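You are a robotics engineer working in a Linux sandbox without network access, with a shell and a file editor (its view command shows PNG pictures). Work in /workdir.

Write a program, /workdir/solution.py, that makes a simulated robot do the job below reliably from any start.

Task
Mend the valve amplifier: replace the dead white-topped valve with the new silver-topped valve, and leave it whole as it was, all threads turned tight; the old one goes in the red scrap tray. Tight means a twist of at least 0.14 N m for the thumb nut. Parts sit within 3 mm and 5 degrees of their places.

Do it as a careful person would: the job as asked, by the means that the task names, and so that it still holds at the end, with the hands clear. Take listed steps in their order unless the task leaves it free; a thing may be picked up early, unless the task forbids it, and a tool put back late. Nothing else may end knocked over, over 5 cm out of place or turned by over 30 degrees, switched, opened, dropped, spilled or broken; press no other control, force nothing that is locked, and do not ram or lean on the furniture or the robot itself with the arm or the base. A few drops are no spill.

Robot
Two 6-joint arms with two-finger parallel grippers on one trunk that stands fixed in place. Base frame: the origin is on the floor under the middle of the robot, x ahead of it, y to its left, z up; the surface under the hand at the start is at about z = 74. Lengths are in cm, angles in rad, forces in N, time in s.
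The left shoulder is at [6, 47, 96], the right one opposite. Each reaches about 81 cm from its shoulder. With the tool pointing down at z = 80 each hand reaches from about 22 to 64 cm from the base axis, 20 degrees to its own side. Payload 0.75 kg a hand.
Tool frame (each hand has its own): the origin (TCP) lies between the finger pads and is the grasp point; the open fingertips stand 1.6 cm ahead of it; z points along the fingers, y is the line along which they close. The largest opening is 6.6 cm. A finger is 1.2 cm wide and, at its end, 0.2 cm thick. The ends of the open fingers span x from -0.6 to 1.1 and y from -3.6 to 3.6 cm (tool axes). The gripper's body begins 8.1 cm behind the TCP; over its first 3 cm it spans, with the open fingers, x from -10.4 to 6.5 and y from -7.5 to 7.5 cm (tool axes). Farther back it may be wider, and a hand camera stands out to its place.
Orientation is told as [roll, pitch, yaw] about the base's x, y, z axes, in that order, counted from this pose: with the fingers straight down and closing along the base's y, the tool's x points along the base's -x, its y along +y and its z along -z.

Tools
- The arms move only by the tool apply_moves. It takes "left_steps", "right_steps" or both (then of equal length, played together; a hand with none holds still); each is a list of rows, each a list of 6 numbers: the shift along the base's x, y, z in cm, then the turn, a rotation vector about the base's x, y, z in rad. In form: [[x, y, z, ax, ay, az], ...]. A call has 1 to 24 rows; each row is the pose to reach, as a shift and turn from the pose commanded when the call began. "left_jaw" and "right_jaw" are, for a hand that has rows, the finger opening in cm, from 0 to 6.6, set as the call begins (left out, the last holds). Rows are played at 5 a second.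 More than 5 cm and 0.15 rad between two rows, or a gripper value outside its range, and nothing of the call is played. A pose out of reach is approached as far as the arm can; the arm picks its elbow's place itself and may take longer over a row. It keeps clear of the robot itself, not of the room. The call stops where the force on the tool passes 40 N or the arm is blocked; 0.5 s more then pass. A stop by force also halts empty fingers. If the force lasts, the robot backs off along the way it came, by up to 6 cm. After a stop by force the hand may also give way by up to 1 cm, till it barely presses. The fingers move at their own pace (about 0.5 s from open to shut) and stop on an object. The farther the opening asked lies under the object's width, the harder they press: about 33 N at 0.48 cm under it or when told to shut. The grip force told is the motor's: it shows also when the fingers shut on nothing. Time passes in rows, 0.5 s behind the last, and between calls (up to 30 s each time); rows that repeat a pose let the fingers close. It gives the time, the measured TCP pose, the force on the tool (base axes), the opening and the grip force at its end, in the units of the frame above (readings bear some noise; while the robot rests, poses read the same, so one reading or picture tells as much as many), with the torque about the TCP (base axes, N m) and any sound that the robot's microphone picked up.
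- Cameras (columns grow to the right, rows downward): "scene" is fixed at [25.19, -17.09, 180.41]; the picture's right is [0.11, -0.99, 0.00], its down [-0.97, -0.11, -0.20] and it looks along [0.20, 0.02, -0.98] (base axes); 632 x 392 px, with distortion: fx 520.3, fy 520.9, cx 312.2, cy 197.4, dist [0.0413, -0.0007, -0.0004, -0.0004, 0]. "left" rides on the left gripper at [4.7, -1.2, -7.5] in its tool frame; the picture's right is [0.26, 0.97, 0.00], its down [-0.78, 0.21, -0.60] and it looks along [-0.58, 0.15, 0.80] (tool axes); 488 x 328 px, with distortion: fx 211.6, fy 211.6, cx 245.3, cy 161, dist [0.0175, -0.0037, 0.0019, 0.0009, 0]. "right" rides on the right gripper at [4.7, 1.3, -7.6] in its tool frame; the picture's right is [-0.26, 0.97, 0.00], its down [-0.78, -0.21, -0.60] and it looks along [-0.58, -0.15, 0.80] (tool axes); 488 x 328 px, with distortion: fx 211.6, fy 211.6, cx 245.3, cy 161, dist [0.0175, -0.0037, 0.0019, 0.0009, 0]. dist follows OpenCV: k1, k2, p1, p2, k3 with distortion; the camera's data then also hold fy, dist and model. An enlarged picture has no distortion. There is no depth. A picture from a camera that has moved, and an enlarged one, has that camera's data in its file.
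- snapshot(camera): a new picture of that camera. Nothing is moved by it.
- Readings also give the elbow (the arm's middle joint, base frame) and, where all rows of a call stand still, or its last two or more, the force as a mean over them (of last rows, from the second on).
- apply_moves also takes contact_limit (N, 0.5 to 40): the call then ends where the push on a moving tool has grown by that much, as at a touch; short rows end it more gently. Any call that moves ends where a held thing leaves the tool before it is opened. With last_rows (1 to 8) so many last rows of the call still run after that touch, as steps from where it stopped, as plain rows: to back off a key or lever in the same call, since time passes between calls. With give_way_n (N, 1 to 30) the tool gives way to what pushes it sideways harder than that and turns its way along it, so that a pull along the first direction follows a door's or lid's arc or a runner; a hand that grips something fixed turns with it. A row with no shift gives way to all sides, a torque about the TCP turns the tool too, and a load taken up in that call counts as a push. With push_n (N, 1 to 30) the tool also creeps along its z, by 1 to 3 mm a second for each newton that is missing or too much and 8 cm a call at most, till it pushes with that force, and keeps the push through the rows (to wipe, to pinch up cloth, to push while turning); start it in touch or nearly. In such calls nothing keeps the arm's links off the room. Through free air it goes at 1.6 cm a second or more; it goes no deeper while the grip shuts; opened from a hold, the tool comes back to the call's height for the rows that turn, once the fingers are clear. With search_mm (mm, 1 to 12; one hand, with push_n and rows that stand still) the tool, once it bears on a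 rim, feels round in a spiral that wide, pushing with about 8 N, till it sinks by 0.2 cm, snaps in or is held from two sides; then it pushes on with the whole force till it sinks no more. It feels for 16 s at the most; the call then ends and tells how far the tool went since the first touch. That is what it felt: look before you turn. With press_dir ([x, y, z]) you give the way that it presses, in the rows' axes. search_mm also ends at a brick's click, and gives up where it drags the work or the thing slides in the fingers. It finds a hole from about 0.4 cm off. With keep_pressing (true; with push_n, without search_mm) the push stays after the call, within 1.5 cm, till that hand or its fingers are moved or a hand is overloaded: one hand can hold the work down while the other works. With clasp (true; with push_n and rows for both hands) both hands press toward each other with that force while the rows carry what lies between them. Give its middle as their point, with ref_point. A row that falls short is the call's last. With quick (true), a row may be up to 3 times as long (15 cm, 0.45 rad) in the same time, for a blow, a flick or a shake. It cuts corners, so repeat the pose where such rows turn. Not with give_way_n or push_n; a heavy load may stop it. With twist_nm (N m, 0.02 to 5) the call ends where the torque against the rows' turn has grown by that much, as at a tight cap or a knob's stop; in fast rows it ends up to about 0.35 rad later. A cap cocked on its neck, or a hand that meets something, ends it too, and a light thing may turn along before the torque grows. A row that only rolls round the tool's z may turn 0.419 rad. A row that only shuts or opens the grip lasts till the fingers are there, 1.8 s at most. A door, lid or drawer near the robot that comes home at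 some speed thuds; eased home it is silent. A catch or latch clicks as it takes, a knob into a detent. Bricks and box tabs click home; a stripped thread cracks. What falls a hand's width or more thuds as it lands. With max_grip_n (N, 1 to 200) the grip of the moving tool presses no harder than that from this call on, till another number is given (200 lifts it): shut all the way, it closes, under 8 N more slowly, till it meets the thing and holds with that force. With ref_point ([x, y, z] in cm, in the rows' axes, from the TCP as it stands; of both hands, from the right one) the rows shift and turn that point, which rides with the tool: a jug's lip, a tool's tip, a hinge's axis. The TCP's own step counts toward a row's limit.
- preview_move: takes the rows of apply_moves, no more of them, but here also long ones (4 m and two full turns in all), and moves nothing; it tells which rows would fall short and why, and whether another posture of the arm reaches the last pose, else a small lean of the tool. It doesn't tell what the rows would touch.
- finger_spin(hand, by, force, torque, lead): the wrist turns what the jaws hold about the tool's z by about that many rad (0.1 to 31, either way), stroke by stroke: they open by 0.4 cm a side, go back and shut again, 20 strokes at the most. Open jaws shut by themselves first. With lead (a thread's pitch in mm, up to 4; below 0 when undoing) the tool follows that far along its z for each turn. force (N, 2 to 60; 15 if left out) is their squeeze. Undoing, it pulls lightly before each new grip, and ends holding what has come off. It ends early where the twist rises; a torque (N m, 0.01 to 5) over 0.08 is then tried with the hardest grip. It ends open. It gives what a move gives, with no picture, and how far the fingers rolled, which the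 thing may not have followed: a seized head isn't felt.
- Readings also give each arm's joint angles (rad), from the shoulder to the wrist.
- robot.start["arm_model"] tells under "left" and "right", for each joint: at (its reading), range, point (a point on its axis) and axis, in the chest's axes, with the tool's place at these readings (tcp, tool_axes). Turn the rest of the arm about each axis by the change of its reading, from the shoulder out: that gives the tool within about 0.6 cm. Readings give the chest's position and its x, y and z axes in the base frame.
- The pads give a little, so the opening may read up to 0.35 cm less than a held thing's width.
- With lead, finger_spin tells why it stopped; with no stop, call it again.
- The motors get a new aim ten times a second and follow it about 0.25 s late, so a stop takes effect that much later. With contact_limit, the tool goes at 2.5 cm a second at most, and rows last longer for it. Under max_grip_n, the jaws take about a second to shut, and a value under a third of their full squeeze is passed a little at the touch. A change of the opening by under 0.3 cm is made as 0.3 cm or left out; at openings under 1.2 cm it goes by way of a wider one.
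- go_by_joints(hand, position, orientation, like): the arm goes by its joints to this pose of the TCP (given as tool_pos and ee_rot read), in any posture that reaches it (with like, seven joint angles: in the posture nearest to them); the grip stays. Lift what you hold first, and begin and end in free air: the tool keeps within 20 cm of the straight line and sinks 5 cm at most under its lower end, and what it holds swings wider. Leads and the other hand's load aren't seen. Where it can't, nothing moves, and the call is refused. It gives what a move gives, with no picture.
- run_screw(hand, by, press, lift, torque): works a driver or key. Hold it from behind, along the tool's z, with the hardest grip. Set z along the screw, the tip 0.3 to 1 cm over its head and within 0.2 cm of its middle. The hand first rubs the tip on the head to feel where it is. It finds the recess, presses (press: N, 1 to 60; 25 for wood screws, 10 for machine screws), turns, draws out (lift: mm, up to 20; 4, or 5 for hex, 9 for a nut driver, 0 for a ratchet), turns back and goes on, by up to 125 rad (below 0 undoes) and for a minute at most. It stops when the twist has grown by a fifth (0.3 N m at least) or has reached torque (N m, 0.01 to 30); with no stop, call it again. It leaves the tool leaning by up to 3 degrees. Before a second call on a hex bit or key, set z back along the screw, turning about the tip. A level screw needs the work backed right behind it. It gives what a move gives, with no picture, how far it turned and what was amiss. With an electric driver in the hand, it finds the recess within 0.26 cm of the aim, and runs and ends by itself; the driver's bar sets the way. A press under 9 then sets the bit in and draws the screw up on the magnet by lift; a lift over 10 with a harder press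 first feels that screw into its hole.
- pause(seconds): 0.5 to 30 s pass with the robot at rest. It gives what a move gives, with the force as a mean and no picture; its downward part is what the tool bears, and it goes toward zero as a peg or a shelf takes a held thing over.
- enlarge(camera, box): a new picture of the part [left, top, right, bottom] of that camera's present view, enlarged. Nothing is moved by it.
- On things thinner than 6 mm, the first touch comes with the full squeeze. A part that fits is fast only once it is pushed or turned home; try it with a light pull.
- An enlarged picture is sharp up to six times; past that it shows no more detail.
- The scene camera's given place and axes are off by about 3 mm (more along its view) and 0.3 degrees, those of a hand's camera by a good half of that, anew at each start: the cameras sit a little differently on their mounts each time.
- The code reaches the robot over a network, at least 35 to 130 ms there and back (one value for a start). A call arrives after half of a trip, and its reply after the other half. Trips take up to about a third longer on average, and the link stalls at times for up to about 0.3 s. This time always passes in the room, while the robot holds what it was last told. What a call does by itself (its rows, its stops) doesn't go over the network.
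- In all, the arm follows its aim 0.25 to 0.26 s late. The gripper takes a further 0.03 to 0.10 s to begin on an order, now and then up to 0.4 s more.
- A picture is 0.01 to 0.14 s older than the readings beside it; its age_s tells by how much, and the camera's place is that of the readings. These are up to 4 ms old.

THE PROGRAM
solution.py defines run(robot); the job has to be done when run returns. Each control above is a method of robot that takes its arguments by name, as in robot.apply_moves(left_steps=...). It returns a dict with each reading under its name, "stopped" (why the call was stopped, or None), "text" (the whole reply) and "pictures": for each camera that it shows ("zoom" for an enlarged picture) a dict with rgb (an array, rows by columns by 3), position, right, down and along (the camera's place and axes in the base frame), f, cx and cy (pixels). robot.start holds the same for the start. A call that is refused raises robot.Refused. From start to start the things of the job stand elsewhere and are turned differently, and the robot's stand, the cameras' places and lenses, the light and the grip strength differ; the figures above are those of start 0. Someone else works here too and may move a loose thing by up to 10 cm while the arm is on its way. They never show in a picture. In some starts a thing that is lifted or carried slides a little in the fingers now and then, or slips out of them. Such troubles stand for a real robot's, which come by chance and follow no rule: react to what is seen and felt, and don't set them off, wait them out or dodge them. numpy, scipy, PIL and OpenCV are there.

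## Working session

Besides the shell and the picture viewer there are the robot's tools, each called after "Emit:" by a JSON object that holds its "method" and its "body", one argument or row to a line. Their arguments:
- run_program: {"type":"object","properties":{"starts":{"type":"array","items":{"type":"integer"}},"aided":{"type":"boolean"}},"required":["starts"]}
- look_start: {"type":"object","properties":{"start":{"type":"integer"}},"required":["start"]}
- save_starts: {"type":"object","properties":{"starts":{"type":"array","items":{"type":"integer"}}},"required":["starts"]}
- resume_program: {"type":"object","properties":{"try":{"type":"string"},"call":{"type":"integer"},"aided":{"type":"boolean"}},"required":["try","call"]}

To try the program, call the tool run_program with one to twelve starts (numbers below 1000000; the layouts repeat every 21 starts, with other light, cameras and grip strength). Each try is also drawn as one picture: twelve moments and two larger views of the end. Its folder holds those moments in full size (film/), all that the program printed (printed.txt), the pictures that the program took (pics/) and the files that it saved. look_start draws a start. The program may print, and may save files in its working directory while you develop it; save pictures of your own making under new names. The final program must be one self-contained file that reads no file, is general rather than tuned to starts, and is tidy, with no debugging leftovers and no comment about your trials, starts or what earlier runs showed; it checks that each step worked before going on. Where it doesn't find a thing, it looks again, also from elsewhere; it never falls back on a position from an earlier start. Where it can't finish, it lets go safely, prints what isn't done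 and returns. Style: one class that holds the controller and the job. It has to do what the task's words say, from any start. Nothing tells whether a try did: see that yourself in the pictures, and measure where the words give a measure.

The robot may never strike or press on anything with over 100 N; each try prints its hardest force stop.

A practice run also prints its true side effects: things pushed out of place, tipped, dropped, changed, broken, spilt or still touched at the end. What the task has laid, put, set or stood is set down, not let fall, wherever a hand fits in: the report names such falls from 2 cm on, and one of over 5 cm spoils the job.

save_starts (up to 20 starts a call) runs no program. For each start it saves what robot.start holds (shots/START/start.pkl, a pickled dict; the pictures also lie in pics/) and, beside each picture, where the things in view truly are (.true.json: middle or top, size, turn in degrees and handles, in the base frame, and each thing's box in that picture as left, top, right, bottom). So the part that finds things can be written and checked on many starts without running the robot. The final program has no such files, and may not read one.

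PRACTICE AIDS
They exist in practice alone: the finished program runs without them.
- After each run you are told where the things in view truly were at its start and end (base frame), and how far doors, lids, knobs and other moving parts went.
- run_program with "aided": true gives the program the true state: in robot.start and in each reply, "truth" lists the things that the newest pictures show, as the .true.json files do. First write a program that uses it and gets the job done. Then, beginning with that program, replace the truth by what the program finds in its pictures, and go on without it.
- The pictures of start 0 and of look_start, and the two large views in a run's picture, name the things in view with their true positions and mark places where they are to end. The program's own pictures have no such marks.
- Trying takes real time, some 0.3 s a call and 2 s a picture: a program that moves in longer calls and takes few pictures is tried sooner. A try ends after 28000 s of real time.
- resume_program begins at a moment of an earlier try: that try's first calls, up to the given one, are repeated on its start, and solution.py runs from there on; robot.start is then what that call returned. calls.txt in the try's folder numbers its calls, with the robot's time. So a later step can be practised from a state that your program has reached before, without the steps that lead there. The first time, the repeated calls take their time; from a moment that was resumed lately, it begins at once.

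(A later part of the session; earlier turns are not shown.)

```bash
cd /workdir; cat src/f_*.py src/g_*.py
```

```text
    # -------------------------------------------------------------------------------------------- seeing

    def look(self, hand, focus=None, radius=None):
        """A view from a hand's camera: all of it, or enlarged to a ball round a point."""
        T, corners = self.where(hand) @ hand.mount, np.r_[0, 0, hand.size]
        if focus is not None:
            ahead = moved(inv(T), focus)
            half = np.clip(radius * hand.f / max(ahead[2], 1) / hand.size[1], 1 / 12, 1 / 2) * hand.size
            middle = np.clip(project(hand, ahead), half, hand.size - half)
            corners = np.r_[middle - half, middle + half]
        reply = self.robot.enlarge(camera=hand.name, box=[round(corner) for corner in corners])
        return make_view(reply['pictures']['zoom'], T, hand.cast)

    def screens(self, hand, held=True):
        """What of the robot, and of its load, may hide things from a hand's camera."""
        T = self.where(hand)
        screens = [(shape(finger_solids(self.width(hand))), T), (shape(self.other_hand(hand)), pose())]
        return screens + [(hand.held.sort.shape, T @ hand.grip)] if held and hand.held else screens

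    def calibrate(self, hand):
        """Find where the camera sits on the hand, from the fingers in its picture."""
        T = self.where(hand)
        view = self.look(hand, moved(T, EZ), 3.5)
        cov = np.diag([.17, .17, .17, .002, .002, .002]) ** 2
        found = match(finger_edges(self.width(hand)), T, cov, view, about=hand.mount[:3, 3])
        if found.score > .5:
            hand.mount = inv(found.T) @ view.T
        return found

    def locate(self, hand, views, slack=1.):
        """Learn where a hand is from how the amplifier and the block show in its views."""
        believed, origin = self.where(hand), np.zeros(3)

        def apparent(state):
            return offset(believed @ inv(self.where(hand, state=state)), pose(), origin)

        self.cov[42:, 42:] += np.diag([.01, .01, 0, .0007]) ** 2
        H = np.array([apparent(self.state + 1e-4 * change) / 1e-4 for change in np.eye(46)]).T
        S = H @ self.cov @ H.T + np.diag([.03, .03, .03, .001, .001, .001]) ** 2
        pieces, screens = list(CHASSIS), self.screens(hand)
        for thing in self.things.values():
            if thing.T is not None and (thing.fitted or thing.sort is BLOCK):
                pieces += placed(thing.sort.shape.pieces, thing.T)
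            elif thing.T is not None:
                screens.append((thing.sort.shape, thing.T))
        body = shape(pieces)
        found = match(body, pose(), S * slack ** 2, views[0], screens)
        if len(views) > 1:
            found = fit(body, pose(), 4 * S * slack ** 2, views, screens, start=found.T)
        found.good = found.score > .4 + 4 / max(found.support, 1)
        if found.good:
            gain = self.cov @ H.T @ np.linalg.inv(S)
            after = np.linalg.inv(np.linalg.inv(found.cov) + np.linalg.inv(S) * (1 - .25 / slack ** 2))
            self.cov = self.cov - gain @ (S - after) @ gain.T
            for _ in range(3):
                remaining = self.where(hand) @ inv(believed) @ found.T
                self.state = self.state + gain @ offset(remaining, pose(), origin)
        for view in views:
            view.T = self.where(hand) @ hand.mount
        return found

    def inspect(self, hand, views):
        """Measure how the held part sits in the fingers: about as it was taken, unless it has clearly slid."""
        sort, T, fingers = hand.held.sort, self.where(hand), self.screens(hand, held=False)
        pad, fits = moved(inv(hand.taken), PAD), []
        for shifts, pitch in ([.12, .025, .08], .015), ([.5, .025, .9], .12):
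            cov = doubt(hand.taken, shifts, [.005, pitch, .005])
            found = match(sort.shape, T @ hand.taken, cov, views[-1], fingers, pad, tries=600)
            fits.append(fit(sort.shape, T @ hand.taken, 4 * cov, views, fingers, pad, (3, 3), found.T))
        slid = fits[1].score > fits[0].score + .07
        found = fits[int(slid)]
        found.good = found.score > .35
        if found.good:
            hand.grip = inv(T) @ found.T
            hand.taken = hand.grip if slid else hand.taken
        return found

    def sight(self, hand, focus=None, radius=3., slack=1.):
        """Look, all round and closely at a point, and learn where the hand and what it holds are."""
        views = [self.look(hand)] + ([] if focus is None else [self.look(hand, focus, radius)])
        self.locate(hand, views, slack)
        if hand.held:
            self.inspect(hand, views)
        return views

    def spot(self, hand, thing, view, spread=.35, height=None):
        """Measure a thing that should be near its known place. One that rests on something keeps its height."""
        sort, screens = thing.sort, self.screens(hand) + [(self.scene(without=thing), pose())]
        height = thing.unrest if height is None else height
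        swing = .001 if is_round(sort, thing.T) else spread / min(6, 2 * sort.span)
        cov = doubt(thing.T, [spread, spread, height], [height / 10, height / 10, swing])
        found = match(sort.shape, thing.T, cov, view, screens, sort.middle, tries=600)
        found.good = found.score > .85 * sort.clear
        if found.good and not thing.fitted:
            step = np.r_[moved(found.T, sort.middle) - moved(thing.T, sort.middle), gap(found.T, thing.T)[3:]]
            axes = np.kron(np.eye(2), thing.T[:3, :3].T)
            thing.T = nudged(thing.T, axes @ (step * [1, 1, 0, 0, 0, 1]), sort.middle) if height < .1 else found.T
        return found

    def seek(self, hand, thing, view, centre, radius):
        """Look closely at the patches of a thing's colour that a view shows within a square, and within reach.

        A thing that has been lost may lie on top of another, or lean on it.
        """
        sort, screens = thing.sort, self.screens(hand) + [(self.scene(without=thing), pose())]
        floor = self.scene(without=thing, small=False) if radius < 20 else shape([])
        spots, best = patches(sort, view, screens, centre, radius, floor), sort.clear
        ahead = moved(self.bench(), spots)[:, 0]
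        for patch in spots[(ahead > NEAR_X - 6) & (ahead < FAR_X + 3)][:4]:
            close = self.look(hand, patch, 1.7 * sort.span + 1)
            found = recognise(sort, close, screens, patch)
            if found.support > 30:
                score, T, unrest = found.score, settled(found.T, sort, found.rest, patch[2] - sort.level), .04
                if thing.last is not None and sort.span > 3:
                    cov = doubt(T, [.8, .8, 1.2], [.15, .15, .1])
                    free = match(sort.shape, T, cov, close, screens, sort.middle, tries=4000)
                    if free.score > score + .08:
                        score, T, unrest = free.score, free.T, .4
                face = moved(T @ inv(found.rest), square(.5 * sort.size, .1 * sort.size) + sort.level * EZ)
                if score > best and tint(close, face[in_sight(close, face, screens)], sort.colour).sum() > len(face) / 5:
                    best, thing.T, thing.unrest = score, T, unrest
            if best > sort.clear + .15:
                break
        return thing.T is not None

    def seek_seated(self, hand, thing):
        """See whether a thing that was lost over a seat has dropped back onto it."""
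        sort, block = thing.sort, self.things['block']
        seats = [thing.seat] + [block.T @ pose(BLOCK_Z * EZ)] * (sort is VALVE) if block.T is not None else [thing.seat]
        for seat in seats:
            if seat is not None and thing.last is not None and norm(thing.last[:2] - seat[:2, 3]) < 4:
                thing.T = shifted(seat, .4 * sort.entry * EZ)
                found = self.spot(hand, thing, self.look(hand, moved(seat, sort.middle), sort.span + 2), .15, .5)
                if found.score > sort.clear and found.support > 25:
                    thing.T, thing.fitted = shifted(seat, (found.T - seat)[2, 3] * EZ), seat is thing.seat
                    return True
                thing.T = None
        return False

    def lookouts(self, hand):
        """Poses from which a hand's camera sees the table in front of the robot."""
        return [self.in_front(x, -y * hand.side, 108, 0, lean)
                for x, y, lean in ((33, 14, .12), (33, 14, -.15), (35, 36, -.15), (35, 36, .15))]

    def find_amplifier(self, hand):
        for k in range(len(self.lookouts(hand))):
            self.travel(hand, self.lookouts(hand)[k], jaw=6.6)
            view, screens = self.look(hand), self.screens(hand)
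            bench = self.bench()
            for patch in patches(AMPLIFIER, view, screens, view.T[:2, 3] + [20, 0], 36)[:3]:
                found, kept = recognise(AMPLIFIER, view, screens, patch, slack=7), (self.state.copy(), self.cov.copy())
                if found.score > .4 and found.support > 50:
                    T = bench @ found.T
                    self.state[42:] = T[0, 3], T[1, 3], 0, np.arctan2(T[1, 0], T[0, 0])
                    self.cov[42:, 42:] = np.diag([3, 3, .5, .1]) ** 2
                    if self.locate(hand, [self.look(hand)]).score > .62:
                        return
                    self.state, self.cov = kept
        raise Trouble('the amplifier was not found')

    def recall(self, thing):
        """Look for a thing if it is missing, first with the hand on the side where it was."""
        if thing.T is None and not self.holder(thing):
            leftward = thing.sort is TRAY if thing.last is None else moved(self.bench(), thing.last)[1] > 5
            if not any(self.find(self.use(hand), thing) for hand in self.hands[::-1 if leftward else 1]):
                raise Trouble(f'the {thing.name} was not found')

    def find(self, hand, thing):
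        """Look for a thing: round where it was last, then from one lookout after another."""
        middle = moved(inv(self.bench()), [42, -20 * hand.side, 74])
        places = [(lookout, middle, 30) for lookout in self.lookouts(hand)]
        if thing.last is not None:
            x, y, _ = moved(self.bench(), thing.last)
            above = [self.in_front(np.clip(x, 30, 50), y, 98, yaw) for yaw in (0, 2, -2)]
            places = [(T, thing.last, 16) for T in above if within_range(self.solve(hand, T))] + places
        for lookout, centre, radius in [(None, *places[0][1:])] + places:
            with suppress(Trouble):
                if lookout is not None:
                    self.travel(hand, lookout, jaw=6.6)
                view = self.sight(hand)[0]
                if self.seek_seated(hand, thing) or self.seek(hand, thing, view, centre, radius):
                    return True
        return False

    # ------------------------------------------------------------------------------------------ handling

    def trim(self, hand, goal, point=PAD, turning=False, above=0., within=.003):
        """Bring a point of the tool to its place at goal, or to where the shoulder alone will lower it there.

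        The wrist makes small corrections; for a large one, or one in height, the arm comes down anew.
        """
        weights, bias, free = np.diag([1, 1, 1, 0, 0, 20 * turning]), 0, [1, 3, 4, 5]
        for tries_left in range(6, -1, -1):
            T, change = self.where(hand), np.zeros(6)
            J = np.kron(np.eye(2), self.bench()[:3, :3].T) @ jacobian(self.joints(hand), hand.side, point)
            miss = np.r_[moved(goal, point) - moved(T, point), gap(goal, T)[3:]]
            change[free] = np.linalg.lstsq(weights @ J[:, free], weights @ miss, rcond=.002)[0]
            leaning = norm(gap(self.where(hand, self.solve(hand, goal)), shifted(T, J @ change))[3:5])
            change[1], low = 0, miss[2] + above
            coarse = abs(low) > .3 or np.abs(change[3:5]).max() > .03 or leaning > .04
            if not tries_left or not coarse and np.abs(change).max() < within:
                break
            if coarse and tries_left > 2:
                bias = np.clip(bias + .6 * low, -.6, .6)
                aim = shifted(goal, (above + bias) * EZ)
                aim = shifted(aim, (moved(goal, point) - moved(self.where(hand, self.solve(hand, goal)), point)))
                self.glide(hand, shifted(aim, 1.2 * EZ))
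                self.glide(hand, aim, .5)
            else:
                self.inch(hand, np.clip(change, -.03, .03), rows=1)
        if norm(miss[:3] + above * EZ) > .7 + above / 2:
            raise Trouble(f'the {hand.name} hand does not get to its place')

    def lower(self, hand, depth, point):
        """Lower a point of the tool by the shoulder alone, by a depth or till the tool bears on something."""
        steps = int(abs(depth) / .3) + 1
        for _ in range(steps):
            self.inch(hand, np.eye(6)[1] * -depth / steps / jacobian(self.joints(hand), hand.side, point)[2, 1], rows=1)
            if self.now[hand.name + '_contact_force'][2] > TOUCH:
                break

    def settle(self, hand, goal, point, turning=False, beyond=0.):
        """From just above, bring a point of the tool down to its place at goal, or try to bring it beyond."""
        self.trim(hand, goal, point, turning, HOVER)
        self.lower(hand, max(0, (moved(self.where(hand), point) - moved(goal, point))[2] + beyond), point)

    def press(self, hand, goal, force):
        """Aim at a pose and as far beyond it, downward, as gives a force there."""
        q = self.solve(hand, goal)
        torques = -force * jacobian(q, hand.side, PAD)[2]
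        hand.way = np.where(COMPLIANCE > 0, np.sign(torques), hand.way)
        command = q + lag(q, hand.side, hand.way) + COMPLIANCE * torques
        self.play(hand, np.linspace(hand.command, command, 5)[1:])

    def headroom(self, thing, T):
        """How far above a grip the fingertips are well clear of the thing."""
        top = (moved(thing.T, thing.sort.points[:, :3])[:, 2] + thing.sort.points[:, 3]).max()
        return top - moved(T, 1.68 * EZ)[2] + 1.8

    def approach(self, hand, thing, grip, spread=.4):
        """Put the open fingers round a thing, after a look at it from just above."""
        sort, room = thing.sort, self.headroom(thing, thing.T @ grip)
        self.travel(hand, shifted(thing.T @ grip, room * EZ), jaw=sort.opening)
        views = self.sight(hand, moved(thing.T, sort.middle), sort.span + 1.5)
        if not self.spot(hand, thing, views[1], .1 if thing.fitted else spread).good and not thing.fitted:
            self.lose(thing, thing.T)
        self.glide(hand, shifted(thing.T @ grip, (room - 1) * EZ))
        self.glide(hand, shifted(thing.T @ grip, HOVER * EZ), .8)
        self.settle(hand, thing.T @ grip, moved(inv(grip), NUT.middle) if sort is NUT else PAD)

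    def forget(self, thing, T):
        """Note that a thing has to be looked for near a pose."""
        thing.T, thing.last, thing.fitted = None, moved(T, thing.sort.middle), False

    def lose(self, thing, T):
        self.forget(thing, T)
        raise Trouble(f'the {thing.name} is not where it was')

    def check_grip(self, hand, thing):
        if abs(self.width(hand) - thing.sort.width) > .4:
            self.lose(thing, thing.T)

    def grasp(self, hand, thing, grip):
        """Shut the fingers on a thing; they centre it and square it to their faces."""
        self.set_jaw(hand, 0)
        self.check_grip(hand, thing)
        astray = offset(inv(self.where(hand)) @ thing.T @ grip, pose(), PAD)
        hand.taken = hand.grip = nudged(pose(), astray * [1, 0, 1, 0, 1, 0], PAD) @ inv(grip)
        hand.held, thing.T, thing.unrest = thing, None, .04

    def grips(self, sort):
        """Ways to take an upright part from above, each with a cost; a long part anywhere along it."""
        leans = (0,) if sort is NUT else (0, .15, -.15, .3, -.3)
        if not sort.folds:
            return [(abs(lean), grip_pose(sort.hold, yaw, lean) @ TIPS) for lean in leans for yaw in headings(8)]
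        return [(abs(lean) + .5 * abs(along) + 2 * higher,
                 pose(along * EY) @ grip_pose(sort.hold - .35 + higher, yaw, lean) @ TIPS)
                for along, lean, higher, yaw in product((0, 2.5, -2.5, 5, -5), leans, (0, .35), (np.pi / 2, -np.pi / 2))]

    def holds(self, thing):
        """Ways to take a thing however it lies, each with a cost; or the way that it is held."""
        sort, holder = thing.sort, self.holder(thing)
        if holder or sort.folds:
            return [(0, inv(holder.grip))] if holder else self.grips(sort)
        back, slant = pose(-max(.3, 1.5 - sort.width / 2 - .1) * EZ), tilt(thing.T)
        return [(abs(lean) + 3 * abs(roll * np.sin(slant)),
                 grip_pose(sort.waist, flip + roll, np.cos(flip) * (lean - slant)) @ back)
                for lean, roll, flip in product((0, .25, -.25, .5, -.5, .7, -.7),
                                                (0, .25, -.25, .45, -.45, 1, -1, 1.57), (0, np.pi))]

    def take(self, thing, plan):
        """Have a thing in a hand as planned, lifted clear."""
        if plan.cost == np.inf:
            raise Trouble(f'there is no good grip for the {thing.name}')
        hand = self.use(plan.hand)
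        if not hand.held:
            self.approach(hand, thing, plan.grip)
            self.grasp(hand, thing, plan.grip)
            self.rise(hand, thing.sort.entry + .5, .4)
            self.rise(hand, (thing.sort.guided - thing.sort.entry) * thing.fitted + 1.5)
            thing.fitted = False
        return hand, plan.goal

    def fetch(self, thing, grips, goals, hands=None, easy=np.inf):
        """Take a thing in one of some grips that suits one of some goals; if that is not easy, move it first."""
        hands = hands or self.hands
        for limit in easy, np.inf, np.inf, np.inf, None:
            self.recall(thing)
            plan = self.plan(thing, grips, goals, hands)
            if thing.fitted or limit is None or plan.cost < limit:
                return self.take(thing, plan)
            self.rearrange(thing, grips[0][1], goals, hands)

    def rearrange(self, thing, grip, goals, hands):
        """Move a thing that lies badly to where a grip is easy, and turn it as near to its usual pose as can be."""
        sort, scene = thing.sort, self.scene(without=thing)

        def effort(hand, T):
            return min(6, self.effort(hand, shifted(T @ grip, .4 * EZ), sort.opening, scene, askew=sort.askew))

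        user = min(hands, key=lambda hand: min(effort(hand, goal) for _, goal in goals[:24]))
        turns = [(10 * (slant - sort.slants[0]), rest) for slant, rest in zip(sort.slants, sort.rests)]
        turns += [(1.5, resting(sort, slant)) for slant in (.25, -.25) if len(sort.slants) > 1]
        places = [(cost + far + 2 * effort(user, T), T @ inv(sort.rests[0]))
                  for far, spot in ((0, (-11, -27)), (2, (-14, -7))) for cost, T in self.parking(thing, spot, headings(8))]
        plan = self.plan(thing, self.holds(thing), [(cost + more, T @ rest) for cost, T in places for more, rest in turns],
                         self.hands)
        if plan.cost == np.inf and thing.T is not None:
            return self.shove(thing)
        self.set_down(*self.take(thing, plan))
        self.forget(thing, thing.T)

    def shove(self, thing):
        """Push a thing that lies too near something for any grip toward more room, best along its length."""
        sort, scene, best = thing.sort, self.scene(without=thing), Record(cost=np.inf)
        points, holds = moved(thing.T, sort.points[:, :3]), sorted(self.holds(thing), key=lambda hold: hold[0])
        for yaw in headings(8):
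            way = rot(yaw * EZ) @ unit(np.cross(EZ, thing.T[:3, 1]))
            rooms = [distance(scene, points + way * far).min() for far in (2, 4, 6, 8, 10)]
            ahead = moved(self.bench(), points + 10 * way)[:, 0]
            if min(rooms) < -.1 or ahead.min() < NEAR_X or ahead.max() > FAR_X:
                continue
            worth = 3 * min(rooms[-1], 3) + np.ptp(points @ way) - .1 * ahead.mean()
            for (cost, grip), hand in product(holds[:30], self.hands):
                T, cost = thing.T @ grip, cost - worth + 3 * (hand is self.left)
                behind = (points @ way - sort.points[:, 3]).min() - moved(T, 1.3 * EZ) @ way - 1.6
                path = [shifted(T, way * (behind + far)) for far in (0, 5.5, 11)]
                for T in path:
                    cost += self.effort(hand, T, 1.2, scene) if cost < best.cost else 0
                if cost < best.cost:
                    best = Record(cost=cost, hand=hand, start=path[0], end=path[-1], place=shifted(thing.T, 10 * way))
        if best.cost == np.inf:
            raise Trouble(f'the {thing.name} cannot be reached')
        hand = self.use(best.hand)
        self.travel(hand, shifted(best.start, 5 * EZ), jaw=1.2)
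        self.sight(hand)
        self.forget(thing, best.place)
        self.glide(hand, best.start)
        self.glide(hand, best.end, .6)
        self.rise(hand, 5)

    def use(self, hand):
        """Get the other hand out of this one's way."""
        other = self.left if hand is self.right else self.right
        if -other.side * moved(self.bench(), self.where(other)[:3, 3])[1] < 36:
            self.stand_by(other)
        return hand

    def release(self, hand, T):
        """Let go of the held thing, which now stands at T, and draw back to where the camera sees it."""
        thing = hand.held
        self.set_jaw(hand, thing.sort.opening)
        hand.held, thing.T = None, T
        self.rise(hand, self.headroom(thing, self.where(hand)))
        views = self.sight(hand, moved(T, thing.sort.middle), thing.sort.span + 1.5)
        if not self.spot(hand, thing, views[1], .1 if thing.fitted else .3).good:
            self.lose(thing, T)

    def set_down(self, hand, goal):
        """Lower the held thing onto what is under its goal, and let go."""
        sort = hand.held.sort
        self.travel(hand, shifted(goal @ inv(hand.grip), 2.5 * EZ))
        self.sight(hand)
        short = lacking(goal @ inv(hand.grip), sort.width)
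        T = shifted(goal @ inv(hand.grip), short * EZ)
        self.glide(hand, shifted(T, 1.5 * EZ))
        self.glide(hand, shifted(T, HOVER * EZ), .4)
        self.lower(hand, max(0, gap(self.where(hand), T)[2] + .25), PAD)
        if lacking(shifted(T, -.1 * EZ), sort.width):
            self.lower(hand, -.25, PAD)
        astray = moved(self.where(hand) @ hand.grip, sort.middle) - moved(goal, sort.middle)
        if astray[2] > short + 1.5:
            raise Trouble(f'something is in the way of the {hand.held.name}')
        self.release(hand, shifted(goal, astray * [1, 1, 0]))

    def height_over(self, hand, seat):
        """How high the held part is over its seat. The arm bends when it presses, so this is not kept."""
        kept, mouth = (self.state, self.cov.copy()), hand.held.sort.mouth
        self.sight(hand, slack=2.5)
        height = moved(self.where(hand) @ hand.grip, mouth)[2] - moved(seat, mouth)[2]
        self.state, self.cov = kept
        return height

    def engage(self, hand, seat, feel=False):
        """Start the held part onto the pins or into the hole of its seat, trying round about if it sticks.

        With feel it is twisted till its pins drop in. Gives the seat, turned as the part then is.
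        """
        sort = hand.held.sort
        focus, keyed = moved(seat, sort.mouth + sort.entry * EZ), sort.folds == 2

        def over(height):
            return shifted(seat, height * EZ) @ inv(hand.grip)

        self.travel(hand, over(sort.guided + 2.4))
        self.sight(hand, focus, sort.span + 2)
        self.glide(hand, over(sort.guided + 1.4))
        for aside in np.vstack([np.zeros((3, 3)), .13 * circle(6)[[0, 3, 1, 4, 2, 5]], .25 * circle(6)]):
            self.glide(hand, over(sort.entry + 1.4))
            self.glide(hand, over(sort.entry + HOVER), .4)
            self.sight(hand, focus, sort.span + 2)
            point = moved(hand.grip, sort.mouth)
            self.settle(hand, shifted(over(sort.entry), aside), point, keyed, beyond=1)
            if feel:
                self.twist_in(hand, point)
            if self.height_over(hand, seat) < sort.started:
                return seat @ turned(0 if keyed else gap(self.where(hand) @ hand.grip, seat)[5])
        raise Trouble(f'the {hand.held.name} does not go onto its seat')

    def twist(self, hand):
        """The torque that holds the tool back from turning about its z."""
        return -np.dot(self.now[hand.name + '_torque'], (self.bench() @ self.where(hand))[:3, 2])

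    def twist_in(self, hand, point):
        """Turn a valve that bears on its pins till they catch in their holes."""
        way = -np.sign(hand.command[5])
        for _ in range(16):
            self.roll(hand, .07 * way)
            if abs(self.twist(hand)) > .18:
                self.roll(hand, -.05 * way)
                return self.lower(hand, .4, point)

    def push_home(self, hand, seat, force):
        """Press the engaged part down onto its seat, and see that it is there."""
        for share in (.3, .7, 1):
            self.press(hand, seat @ inv(hand.grip), share * force)
        height = self.height_over(hand, seat)
        self.press(hand, shifted(seat, height * EZ) @ inv(hand.grip), 0)
        if height > .45:
            raise Trouble(f'the {hand.held.name} does not go home')
```

```bash
cd /workdir; cat src/h_*.py; cat dev/mock.py; cat dev/harness.py; cat dev/build.sh dev/ed.py
```

```text
    # ----------------------------------------------------------------------------------------------- job

    def survey(self):
        """Calibrate the cameras and find the amplifier, the block, the new valve and the tray."""
        for hand in self.left, self.right:
            self.stand_by(hand)
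            self.calibrate(hand)
        self.find_amplifier(self.right)
        for name in 'block', 'new valve', 'tray':
            self.recall(self.things[name])

    def stand_valve(self):
        """Pick the new valve up slantwise and stand it in the block, where it can be taken from above."""
        valve, block = self.things['new valve'], self.things['block']
        grips = [(3 * (slant - .95), grip_pose(VALVE.waist, 0, -slant) @ pose(-.2 * EZ)) for slant in (.95, 1.1)]
        goals = [(0, block.T @ pose(BLOCK_Z * EZ) @ turned(yaw)) for yaw in headings(24)]
        hand, seat = self.fetch(valve, grips, goals, [self.right], easy=3)
        seat = self.engage(hand, seat)
        self.push_home(hand, seat, 2)
        self.release(hand, seat)

    def nut_grip(self, nut):
        """The grip on a nut on its stud: the lower the nut, the higher, to stay off the cage."""
        return grip_pose(NUT.hold + (NUT_Z + LEAD * THREAD - nut.T[2, 3]) / 2, 0) @ TIPS

    def park(self, name, spot):
        """Take a part off the amplifier and stand it on the table."""
        thing = self.things[name]
        self.recall(thing)
        if thing.T is None or thing.T[2, 3] > DECK_Z - 1:
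            self.set_down(*self.fetch(thing, self.grips(thing.sort), self.parking(thing, spot)))

    def wound(self, hand, T, grip, angle):
        """A round part's pose, turned so that the last joint reads an angle in a grip on it."""
        return T @ turned(hand.side * (self.solve(hand, T @ grip)[5] - angle))

    def stroke(self, hand, angle, jaw):
        """Set the fingers, then turn the last joint to an angle."""
        rest = self.eased(hand)
        self.play(hand, [rest] * 3 + [rest + ROLL * (angle - rest[5])], jaw)

    def spin(self, hand, nut, way):
        """Give a nut a full stroke: way is 1 to tighten and -1 to undo."""
        self.stroke(hand, way * hand.side * STROKE, 0)
        self.check_grip(hand, nut)
        nut.screwed += 2 * way * STROKE
        nut.T = shifted(nut.seat, LEAD * np.clip(THREAD - nut.screwed, 0, THREAD) * EZ)

    def regrip(self, hand, nut, angle):
        """Open the fingers, turn them back to an angle and centre them on a nut again."""
        self.stroke(hand, angle, NUT.opening)
        grip = self.nut_grip(nut)
        nut.T = self.wound(hand, nut.T, grip, angle)
        self.trim(hand, nut.T @ grip, moved(inv(grip), NUT.middle), within=.008)

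    def reach_nut(self, nut, way):
        """Put a hand round a nut on its stud, wound up for a stroke."""
        grip = self.nut_grip(nut)
        hand = self.use(min(self.hands, key=lambda hand: 3 * (hand is self.left) + self.effort(
            hand, self.wound(hand, nut.T, grip, 0) @ grip, NUT.opening, self.scene(without=nut), NUT.entry, NUT.askew)))
        nut.T = self.wound(hand, nut.T, grip, -way * hand.side * STROKE)
        self.approach(hand, nut, grip)
        return hand

    def undo(self, name, spot):
        """Spin a thumb nut off its stud and stand it on the table."""
        nut = self.things[name]
        self.recall(nut)
        if nut.fitted:
            hand = self.reach_nut(nut, -1)
            for _ in range(12):
                self.spin(hand, nut, -1)
                if nut.screwed < -STROKE and self.comes_off(hand, nut):
                    break
                self.regrip(hand, nut, hand.side * STROKE)
            else:
                raise Trouble(f'the {name} does not come off')
        self.park(name, spot)

    def comes_off(self, hand, nut):
        """Pull lightly at a nut in the fingers, and keep it if it follows."""
        grip = self.nut_grip(nut)
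        seat = nut.T = self.wound(hand, nut.T, grip, self.joints(hand)[5])
        self.grasp(hand, nut, grip)
        for _ in range(2):
            self.rise(hand, 1.2, .3)
        nut.fitted = self.height_over(hand, seat) < .5
        if nut.fitted:
            hand.held, nut.T = None, seat
        return not nut.fitted

    def do_up(self, name):
        """Start a thumb nut on its stud and spin it down tight."""
        nut = self.things[name]
        self.recall(nut)
        if nut.fitted:
            hand = self.reach_nut(nut, 1)
        else:
            hand, _ = self.fetch(nut, self.grips(NUT), [(0, nut.seat @ turned(yaw)) for yaw in headings(8)])
            self.engage(hand, self.wound(hand, nut.seat, inv(hand.grip), -hand.side * STROKE))
            nut.fitted, nut.screwed, nut.T = True, 0, shifted(nut.seat, LEAD * THREAD * EZ)
            hand.held, hand.way = None, np.zeros(6)
        for _ in range(10):
            if max(0, nut.screwed) + 3 * STROKE < THREAD:
                nut.screwed = max(0, nut.screwed)
                self.spin(hand, nut, 1)
            elif self.tighten(hand, nut):
                self.set_jaw(hand, NUT.opening)
                return self.rise(hand, 4)
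            self.regrip(hand, nut, -hand.side * STROKE)
        raise Trouble(f'the {name} does not get tight')

    def tighten(self, hand, nut):
        """Turn a nut on in small steps, for a stroke at the most, and tell whether it has got tight.

        The twist as read includes the wrist's friction. Weak fingers may slip before it is well over the least.
        """
        twists = [0] * 7
        self.set_jaw(hand, 0)
        self.check_grip(hand, nut)
        while hand.side * hand.command[5] < STROKE - .25:
            self.roll(hand, hand.side * (.09 if max(twists[-2:]) > .11 else .25))
            twists.append(self.twist(hand))
            if np.mean(twists[-2:]) > TIGHT + .11 or np.mean(twists[-7:]) > TIGHT + .03:
                return True
        return False

    def find_dead(self):
        """Tell the dead valve by its white top; a silver top mirrors the room and is mostly dark."""
        hand, valves = self.use(self.right), [self.things[side + ' valve'] for side in ('right', 'left')]
        for yaw in np.pi / 2, -np.pi / 2, 0:
            self.travel(hand, grip_pose(18, yaw, -.2), jaw=6.6)
            view = self.sight(hand)[0]
            tops = [moved(valve.T, square(.5, .1) + 7 * EZ) for valve in valves]
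            if in_sight(view, np.vstack(tops), self.screens(hand)).all():
                light = [np.percentile(colours(view, top).sum(1), 30) for top in tops]
                if max(light) > 1.5 * min(light):
                    self.dead = valves[int(np.argmax(light))]
                    self.things['new valve'].seat = self.dead.seat
                    return
        raise Trouble('the dead valve cannot be told from the good one')

    def hand_over(self, valve):
        """Pull a valve from its socket with the right hand, and pass it to the left one."""
        right, left = self.hands
        middle = pose(moved(inv(self.bench()), [34, 2, 92]))
        goals = [(0, middle @ turned(yaw) @ VALVE.rests[0] @ turned(roll))
                 for yaw in (-1.6, -2, -2.4) for roll in headings(8)]
        _, goal = self.fetch(valve, self.grips(VALVE), goals, [right])
        self.travel(right, goal @ inv(right.grip))
        self.sight(right)
        T, grip = self.where(right) @ right.grip, grip_pose(1.2, 0, -1.8)
        valve.T, valve.unrest = T @ turned(np.arctan2(-T[2, 1], -T[2, 0])), .4
        self.approach(left, valve, grip, .6)
        self.grasp(left, valve, grip)
        self.set_jaw(right, 5)
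        right.held = None
        self.glide(right, self.where(right) @ pose(-7 * EZ), 1.5)
        self.stand_by(right)

    def scrap(self):
        """Lay the dead valve in the tray, which only the left hand reaches."""
        valve, tray = self.dead, self.things['tray']
        self.recall(valve)
        if valve.fitted or self.right.held is valve and tilt(self.right.grip) > 2.6:
            self.hand_over(valve)
        self.recall(tray)
        lying = [pose([0, 0, .4]) @ turned(yaw) @ pose(-1.85 * EX) @ VALVE.rests[0] for yaw in (np.pi / 2, -np.pi / 2)]
        self.fetch(valve, self.holds(valve), [(0, tray.T @ T) for T in lying], [self.left])
        self.travel(self.left, pose(tray.T[:3, 3] + 16 * EZ) @ grip_pose(0, -np.pi / 2))
        self.forget(tray, tray.T)
        self.recall(tray)
        self.set_down(*self.fetch(valve, self.holds(valve), [(0, tray.T @ T) for T in lying], [self.left]))

    def refit(self, name, force):
        """Take a part from the table and push it home on its seat, a long one the way round that it was."""
        thing = self.things[name]
        yaws = (0, np.pi) if thing.sort.folds else headings(8)
        goals = [(yaw * thing.sort.folds, thing.seat @ turned(yaw)) for yaw in yaws]
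        hand, seat = self.fetch(thing, self.grips(thing.sort), goals)
        seat = self.engage(hand, seat, feel=thing.sort is VALVE)
        self.push_home(hand, seat, force)
        thing.fitted = True
        self.release(hand, seat)

    def plug_in(self):
        """Plug the new valve in, after standing it up again if it has fallen."""
        valve = self.things['new valve']
        self.recall(valve)
        if tilt(self.right.grip) < 2.6 if valve.T is None else tilt(valve.T) > .5:
            self.stand_valve()
        self.refit(valve.name, 20)

    def steps(self):
        return [('find the things', self.survey),
                ('stand the new valve up', self.stand_valve),
                ('undo the right nut', self.undo, 'right nut', (-12, -21)),
                ('undo the left nut', self.undo, 'left nut', (-12, -16)),
                ('lift the cage off', self.park, 'cage', (-17, 2)),
                ('pull the right cap', self.park, 'right cap', (-17, -18)),
                ('pull the left cap', self.park, 'left cap', (-17, -23)),
                ('lift the retainer off', self.park, 'retainer', (-12, -33)),
                ('find the dead valve', self.find_dead),
                ('put the dead valve in the tray', self.scrap),
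                ('plug the new valve in', self.plug_in),
                ('put the retainer back', self.refit, 'retainer', 4),
                ('push the left cap on', self.refit, 'left cap', 20),
                ('push the right cap on', self.refit, 'right cap', 20),
                ('put the cage back', self.refit, 'cage', 4),
                ('tighten the right nut', self.do_up, 'right nut'),
                ('tighten the left nut', self.do_up, 'left nut')]

    def recover(self):
        """After a trouble, note what has left the fingers, and get the hands off the work."""
        self.cov[42:, 42:] += np.diag([.4, .4, 0, .015]) ** 2
        for hand in self.hands:
            if hand.held and abs(self.width(hand) - hand.held.sort.width) > .5:
                hand.held.last, hand.held.fitted, hand.held = self.where(hand)[:3, 3], False, None
            with suppress(Trouble, self.robot.Refused):
                if not hand.held and self.width(hand) < 6:
                    self.set_jaw(hand, min(6.6, self.width(hand) + 1.2))
                if hand.adrift:
                    self.anchor(hand)
                if self.where(hand)[2, 3] < 18:
                    self.rise(hand, 3)

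    def attempt(self, step, *arguments):
        """Do a step, and after a trouble take it up again from where things then are."""
        for _ in range(7):
            try:
                step(*arguments)
                return True
            except (Trouble, self.robot.Refused) as trouble:
                print(f'Trouble: {trouble}.')
                self.recover()
        return False

    def withdraw(self, hand):
        """Lay down what a hand still holds, and take the hand clear."""
        if hand.held:
            self.park(hand.held.name, (-14, -24))
        self.stand_by(hand)

    def mend(self):
        steps = self.steps()
        while steps and self.attempt(*steps[0][1:]):
            steps.pop(0)
        for hand in self.hands:
            self.attempt(self.withdraw, hand)
        print('Not done: ' + ', '.join(step[0] for step in steps) + '.' if steps else 'The amplifier is mended.')


def run(robot):
    Mender(robot).mend()
import sys, pickle, json; sys.path.insert(0, '/workdir/dev')
from job import *
np.set_printoptions(precision=2, suppress=True, linewidth=200)
class R: Refused = KeyError
def mock(start):
    r = R(); r.start = pickle.load(open(f'/workdir/shots/{start}/start.pkl', 'rb')); m = Mender(r)
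    t = json.load(open(f'/workdir/shots/{start}/pics/000_scene.true.json')); t = t if isinstance(t, list) else t['things']
    y0 = {0:-15,11:-15,13:-15,17:-15,18:-15,15:-15,19:-15,1:-10,7:-10,8:-10,9:-10}.get(start, -5)
    m.state[42:44] = 50.7 if start in (15, 19) else 45.65, y0
    m.things['block'].T = pose([-.25, -22, 0]); m.things['tray'].T = pose([.3, 23.2, 0])
    return m
VALVES = {0:(46,-29.9,0),1:(33.6,-22.6,-119),2:(35,-31.5,102),3:(37.1,-30.9,-127),4:(54.2,-25.2,33),5:(58.5,-30.5,99),6:(61.4,-30.6,145),7:(54.4,-34.1,-67),8:(57.9,-35.2,28),9:(51.1,-30.2,-52),10:(53.1,-35.3,24),11:(57.2,-36.2,98),12:(32.3,1.4,-62),13:(53.4,-35.6,-55),14:(57.2,-26,-81),15:(56.6,-41.4,-109),16:(37.1,-33.7,-41),17:(54.9,-38.3,155),18:(30.9,-18.3,175),19:(35.5,-33.9,104)}
def lying(m, x, y, yaw):
    T = turned(np.radians(yaw)) @ VALVE.rest
    return shifted(T, (moved(inv(m.bench()), [x, y, 74]) - moved(T, 2.85 * EZ)) * [1, 1, 0])
def state(run, k):
    import devjob
    class U(pickle.Unpickler):
        def find_class(s, m, n): return super().find_class('devjob' if 'run_path' in m else m, n)
    m = Mender.__new__(Mender); m.__dict__.update(U(open(f'/workdir/runs/{run}/state_{k}.pkl', 'rb')).load()); m.robot = R()
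    sorts = {k.name: k for k in (NUT, CAP, CAGE, RETAINER, VALVE, BLOCK, TRAY)}
    for t in m.things.values(): t.sort = sorts[t.sort.name]
    return m

# ================================================================ development harness
import pickle, time, sys, os
np.set_printoptions(precision=2, suppress=True, linewidth=200)
SORTS = {k.name: k for k in (NUT, CAP, CAGE, RETAINER, VALVE, BLOCK, TRAY, AMPLIFIER)}
class Logged:
    def __init__(s, robot):
        s.r = robot; s.start = robot.start; s.Refused = robot.Refused; s.f = open('log.pkl', 'wb'); s.n = 0; s.truth = None
        s.put('start', {}, robot.start)
    def put(s, name, k, r):
        r = dict(r); r.pop('pictures', None)
        pickle.dump((s.n, name, k, r), s.f); s.f.flush(); s.n += 1
    def note(s, **k):
        pickle.dump((s.n - 1, 'note', k, {}), s.f); s.f.flush()
    def __getattr__(s, name):
        def f(**k):
            r = getattr(s.r, name)(**k); s.put(name, k, r)
            if name == 'enlarge': s.truth = r.get('truth')
            if r.get('heard'): log('     heard:', r['heard'], 'call', s.n - 1)
            if r.get('stopped') or 'out of reach' in r['text']:
                log('     STOPPED:', r['stopped'], [l for l in r['text'].split('\n') if not l.startswith(('left_', 'right_', 'chest'))])
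            return r
        return f
def draw(view, items, colours=((0, 255, 0), (255, 0, 255), (0, 255, 255))):
    im = np.ascontiguousarray(view.rgb[:, :, ::-1]).copy()
    for (body, T, screens), c in zip(items, colours):
        for u in outline(body, T, view, screens).pixels: cv2.circle(im, (int(u[0] * 8), int(u[1] * 8)), 4, c, -1, cv2.LINE_AA, 3)
    return im
_make_view = make_view
def make_view(picture, T, cast):
    v = _make_view(picture, T, cast); v.rgb = picture['rgb']; return v
_print = print; LOG = []; STRICT = False
def log(*a):
    with open('log.txt', 'a') as f: _print(*a, file=f)
_recognise = recognise
def recognise(sort, view, screens, *a, **k):
    t = time.time(); f = _recognise(sort, view, screens, *a, **k)
    if hasattr(view, 'nv') and not hasattr(view, 'T0'):
        log(f'  v{view.nv} recognise {sort.name} {f.score:.2f}', *((f.T[:3, 3], f.T[:3, 2], f'n{f.support:.0f}') if f.score else ()), f'{time.time()-t:.1f}s')
        if f.score: cv2.imwrite(f's{view.nv:03d}.jpg', draw(view, [(sort.shape, f.T, screens)]))
    return f
_tint = tint
def tint(view, points, colour):
    t = _tint(view, points, colour)
    if len(points) <= 121: log(f'  v{view.nv} tint {t.sum()/121:.2f} of {len(points)}')
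    return t
class Dev(Mender):
    nv = 0; base = 0
    def say(self, *a): log(f'[{self.now["time"]:.0f}s c{self.robot.n - 1 + self.base}]', *a)
    def look(self, hand, focus=None, radius=None):
        v = super().look(hand, focus, radius); v.nv = self.nv; self.nv += 1; self.last = v
        cv2.imwrite(f'v{v.nv:03d}.png', v.rgb[:, :, ::-1])
        self.robot.note(nv=v.nv, view=hand.name, T=v.T, tool=self.where(hand), w=self.width(hand), f=v.f, c=v.c, cast=v.cast, bench=self.bench(), mount=hand.mount,
                        held=hand.held and hand.held.name, grip=hand.grip, things={n: (t.sort.name, t.T, t.fitted) for n, t in self.things.items()})
        return v
    def calibrate(self, hand):
        m = hand.mount; f = super().calibrate(hand); log('  mount', hand.name, f'{f.score:.2f}', hand.mount[:3, 3] - m[:3, 3]); return f
    def locate(self, hand, views, *a, **k):
        before = self.where(hand); t = time.time(); f = super().locate(hand, views, *a, **k); d = gap(inv(f.T) @ before, before)
        log(f'  v{views[0].nv} locate {hand.name[0]} {f.score:.2f} n{f.support:.0f} far {f.surprise*2:.1f}', d[:3], np.degrees(d[3:]).round(1), '' if f.good else 'BAD')
        for v in views:
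            self.robot.note(nv=v.nv, Tfit=v.T, score=f.score, good=f.good)
            cv2.imwrite(f'd{v.nv:03d}.jpg', draw(v, [(self.scene(), pose() if f.good else f.T, self.screens(hand))]))
        return f
    def spot(self, hand, thing, view, *a, **k):
        T = thing.T; f = super().spot(hand, thing, view, *a, **k); d = gap(f.T, T)
        log(f'  v{view.nv} spot {thing.name} {f.score:.2f} n{f.support:.0f}', f.T[:3, 3], 'by', d[:3], np.degrees(d[3:]).round(1), '' if f.good else 'BAD')
        cv2.imwrite(f'p{view.nv:03d}.jpg', draw(view, [(thing.sort.shape, f.T, self.screens(hand))]))
        return f
    def inspect(self, hand, views, *a, **k):
        f = super().inspect(hand, views, *a, **k); d = offset(inv(self.where(hand)) @ f.T @ inv(hand.taken), pose(), PAD)
        log(f'  v{views[-1].nv} inspect {hand.held.name} {f.score:.2f} n{f.support:.0f}', d[:3], np.degrees(d[3:]).round(1), '' if f.good else 'BAD')
        cv2.imwrite(f'i{views[-1].nv:03d}.jpg', draw(views[-1], [(hand.held.sort.shape, f.T, self.screens(hand, False)), (self.scene(), pose(), self.screens(hand))]))
        return f
    def force(self, hand): return np.array(self.now[hand.name + '_contact_force'])
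    def plan(self, thing, *a, **k):
        t = time.time(); p = super().plan(thing, *a, **k)
        self.say('plan', thing.name, f'{p.cost:.2f} {time.time()-t:.1f}s', *((p.hand.name, self.solve(p.hand, thing.T @ p.grip) if thing.T is not None else '', '->', p.goal[:3, 3], self.solve(p.hand, p.goal @ p.grip)) if p.cost < np.inf else ()))
        return p
    def trim(self, hand, goal, point=PAD, *a, **k):
        e = lambda: moved(self.where(hand), point) - moved(goal, point); a0 = e(); n = self.robot.n; super().trim(hand, goal, point, *a, **k)
        log('  trim', a0, '->', e(), np.degrees(gap(self.where(hand), goal)[3:]).round(1), self.robot.n - n, 'calls')
    def settle(self, hand, goal, point, *a, **k):
        super().settle(hand, goal, point, *a, **k); log('  settled', moved(self.where(hand), point) - moved(goal, point), self.force(hand))
    def grasp(self, hand, thing, *a, **k):
        try: return super().grasp(hand, thing, *a, **k)
        finally: self.say('grasp', thing.name, self.width(hand), self.force(hand))
    def height_over(self, hand, seat):
        m = hand.held.sort.mouth; j = moved(self.where(hand) @ hand.grip, m) - moved(seat, m); h = super().height_over(hand, seat)
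        self.say(f'height {hand.held.name} seen {h:.2f} joints', j, 'force', self.force(hand)); return h
    def release(self, hand, T):
        self.say('release', hand.held.name, 'off', gap(self.where(hand) @ hand.grip, T)[:3], 'force', self.force(hand)); return super().release(hand, T)
    def recover(self):
        import traceback; self.say('RECOVER', traceback.format_exc().strip().split('\n')[-1]); super().recover()
    def attempt(self, step, *a):
        if STRICT: step(*a); return True
        return super().attempt(step, *a)
    def go(self, first, last=99):
        for k, (label, step, *a) in list(enumerate(self.steps()))[first:last]:
            self.say(f'==== {k} {label}'); 
            if not self.attempt(step, *a): self.say('GAVE UP'); break
            self.save(str(k + 1))
        if last == 99:
            for hand in self.hands: self.attempt(self.withdraw, hand)
            self.say('END')
    def tighten(self, hand, nut):
        n = self.robot.n; self.twists = []; r = super().tighten(hand, nut); self.say('tighten', r, np.array(self.twists), self.width(hand), self.now[hand.name + '_gripper_force']); return r
    def roll(self, hand, *a, **k):
        super().roll(hand, *a, **k); self.twists.append(self.now[hand.name + '_torque'][2])
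    twists = []
    def play(self, hand, commands, jaw=None):
        q0, c0 = self.joints(hand), hand.command
        try: super().play(hand, commands, jaw)
        finally: self.robot.note(play=hand.name, q0=q0, c0=c0, q=self.joints(hand), c=hand.command, way=hand.way.copy(), rows=len(commands), jaw=jaw, held=hand.held and hand.held.name, by=[sys._getframe(i).f_code.co_name for i in (1, 2, 3)], t=self.now['time'])
    def seek_seated(self, hand, thing):
        r = super().seek_seated(hand, thing)
        if r: self.say('SEATED', thing.name, thing.T[:3, 3])
        return r
    def stroke(self, hand, angle, jaw, **k):
        r = super().stroke(hand, angle, jaw, **k)
        if jaw == 0: self.say('stroke', f'{self.joints(hand)[5]:.2f}', self.width(hand), self.now[hand.name + '_torque'][2], self.force(hand))
        return r
    def save(self, name):
        st = {k: v for k, v in self.__dict__.items() if k not in ('robot', 'last')}; st['now'] = {k: v for k, v in self.now.items() if k != 'pictures'}
        st['base'] = self.robot.n - 1 + self.base; pickle.dump(st, open(f'state_{name}.pkl', 'wb')); self.say('CHECKPOINT', name)
    @classmethod
    def resume(cls, robot, path):
        s = cls.__new__(cls); s.__dict__.update(pickle.load(open(path, 'rb'))); s.robot = robot
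        for t in s.things.values(): t.sort = SORTS[t.sort.name]
        return s
    def true(self, *words):
        for t in self.robot.truth or []:
            if any(w in t['name'] for w in words): log('     truth', t['name'], np.array(t['centre']) - self.bench()[:3, 3], t.get('yaw'), t.get('tilt'))
#!/bin/bash
# build.sh [experiment file]: dev solution = sources + harness + experiment
cd /workdir; cat src/[a-h]_*.py > dev/job.py; cat dev/job.py dev/harness.py > dev/devjob.py
if [ -n "$1" ]; then cat dev/devjob.py $1 > solution.py; python3 -m py_compile solution.py; fi
def sub(path,a,b,cnt=1):
    path='/workdir/'+path; s=open(path).read(); assert a in s,(path,a); open(path,'w').write(s.replace(a,b,cnt))
def cut(path,a,b,new):
    path='/workdir/'+path; s=open(path).read(); i=s.index(a); j=s.index(b,i) if b else len(s); open(path,'w').write(s[:i]+new+s[j:])
A,B,C,D,E,F,G,H=['src/'+n+'.py' for n in 'a_geometry b_shapes c_models d_vision e_control f_sensing g_handling h_job'.split()]
HAR='dev/harness.py'
```

```bash
cd /workdir; sed -i 's/VALVE.rest$/VALVE.rests[0]/' dev/mock.py; sed -i "s/    for t in m.things.values(): t.sort = sorts\[t.sort.name\]/    for t in m.things.values(): t.sort = sorts[t.sort.name]; t.__dict__.setdefault('unrest', .04)/" dev/mock.py; sed -i "s/        for t in s.things.values(): t.sort = SORTS\[t.sort.name\]/        for t in s.things.values(): t.sort = SORTS[t.sort.name]; t.__dict__.setdefault('unrest', .04)/" dev/harness.py; dev/build.sh; grep -n "hold=\|def grips" -A0 /tmp/src_041/c_models.py; grep -n "def grips" -A32 /tmp/src_041/g_handling.py; grep -n "def stand_valve" -A32 /tmp/src_041/h_job.py; awk 'length>120{print FILENAME": "FNR" "length}' src/*.py; cat /tmp/drop.py; ls shots
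```

```text
72:           colour=(.22, -1), level=1.3, size=1, width=2.1, opening=3.3, hold=1.38, entry=1.15, askew=.22,
--
76:           colour=(-.5, .55), level=1.2, size=.75, width=1.3, opening=2.8, hold=1.5, entry=1.18, clear=.38)
--
79:            colour=None, level=8, size=3, folds=2, width=5.55, opening=6.6, hold=7.4, entry=1.35, guided=10.85,
--
82:                colour=(.8, -.15), level=.3, size=2, folds=2, width=3.5, opening=4.8, hold=1, entry=1.48)
--
84:             folds=1, width=2.8, opening=4.3, hold=4.5, entry=1.4, started=.92, mouth=-1.4 * EZ, clear=.35)
12:    def stand_valve(self):
13-        """Pick the new valve up slantwise and stand it in the block, where it can be taken from above."""
14-        valve, block = self.things['new valve'], self.things['block']
15-        self.recall(block)
16-        self.recall(valve)
17-        grips = [(3 * (slant - .95), grip_pose(3.3, 0, -slant) @ pose(-.2 * EZ)) for slant in (.95, 1.1)]
18-        goals = [(0, block.T @ pose(BLOCK_Z * EZ) @ turned(yaw)) for yaw in headings(24)]
19-        if self.plan(valve, grips, goals, [self.right]).cost > 3:
20-            self.lay_ready(valve, grips[0][1])
21-        hand, seat = self.fetch(valve, grips, goals, [self.right])
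22-        seat = self.engage(hand, seat)
23-        self.push_home(hand, seat, 2)
24-        self.release(hand, seat)
25-
26-    def lay_ready(self, valve, slanted):
27-        """Lay a valve where the slanted grip is easy."""
28-        grips = [(abs(lean) + 3 * abs(roll), grip_pose(3.3, flip + roll, np.cos(flip) * (lean - np.pi / 2)) @ pose(-.3 * EZ))
29-                 for flip in (0, np.pi) for lean in (0, .25, -.25) for roll in (0, .25, -.25, .45, -.45)]
30-        scene = self.scene(without=valve)
31-        goals = [(cost + 2 * self.effort(self.right, T @ slanted, VALVE.opening, scene), T)
32-                 for cost, T in self.parking(valve, (-10, -28), headings(8))[:200]]
33-        if valve.T is not None and self.plan(valve, grips, goals, self.hands).cost == np.inf:
34-            self.shove(valve, grips, scene)
35-        self.set_down(*self.fetch(valve, grips, goals))
36-
37-    def shove(self, valve, grips, scene):
38-        """Push a valve that lies too near a wall for any grip along its length, toward the robot."""
39-        hand, way = self.use(self.right), -np.sign(valve.T[0, 2])
40-        paths = [[valve.T @ pose((way * along - .4) * EZ) @ grip for along in (-6.3, -1, 4.5)] for _, grip in grips]
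41-        costs = [sum(self.effort(hand, T, 1.2, scene) for T in path) for path in paths]
42-        if min(costs) == np.inf:
43-            raise Trouble(f'the {valve.name} cannot be reached')
44-        start, _, end = paths[np.argmin(costs)]
src/d_vision.py: 169 121
src/d_vision.py: 215 122
src/f_sensing.py: 120 121
src/g_handling.py: 94 121
src/g_handling.py: 141 123
src/g_handling.py: 142 123
def run(robot):
    s = Dev.resume(Logged(robot), '/workdir/runs/035_start87/state_8.pkl')
    rng = np.random.default_rng(SEED)
    hand = s.right; out = []
    def truth():
        return [(t['name'], np.array(t['centre']), t.get('yaw'), t.get('tilt')) for t in s.robot.truth or [] if t['name'] in ('thumb nut', 'push-on cap', 'valve retainer')]
    for name, xy in DROPS:
        th = s.things[name]
        try:
            s.fetch(th, s.grips(th.sort), [(0, th.T)], [hand])
            T = pose([*xy]) @ grip_pose(0, rng.uniform(-.6, .6), rng.uniform(-.5, .5)) @ pose(R=rot(rng.uniform(-.3, .3) * EX))
            s.travel(hand, T); s.sight(hand)
            s.set_jaw(hand, 5.5); hand.held = None; th.last = s.where(hand)[:3, 3]; th.fitted = False
            s.act('pause', seconds=3)
            s.say('dropped', name, th.last)
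        except Trouble as e: s.say('trouble', e); s.recover()
    s.save('D')
    for x, y, z, yaw, lean in LOOKS:
        s.travel(hand, s.in_front(x, y, z, yaw, lean), jaw=6.6); v = s.sight(hand)[0]; tr = truth(); s.say('look', v.nv, tr)
        s.robot.note(truth=tr, nvt=v.nv)
        for n, c, yaw, tl in tr:
            p = moved(inv(s.bench()), c)
            if in_sight(v, p[None], s.screens(hand)).all() and tl is not None:
                w = s.look(hand, p, 1.7 * (7 if 'ret' in n else 1.3) + 1); s.robot.note(nvt=w.nv, item=(n, p, yaw, tl)); log('   close', w.nv, n, p, yaw, tl)
SEED = 1
DROPS = [('right nut', (-8, -24, 12)), ('right cap', (-14, -28, 12)), ('left cap', (-10, -34, 12)), ('retainer', (-3, -14, 14))]
LOOKS = [(33, -30, 98, 0, 0), (35, -30, 92, 2, 0), (33, -14, 108, 0, .12), (38, -36, 88, -1.5, 0)]
0
1
10
11
12
13
14
15
16
17
18
19
2
3
4
5
6
7
8
9
```

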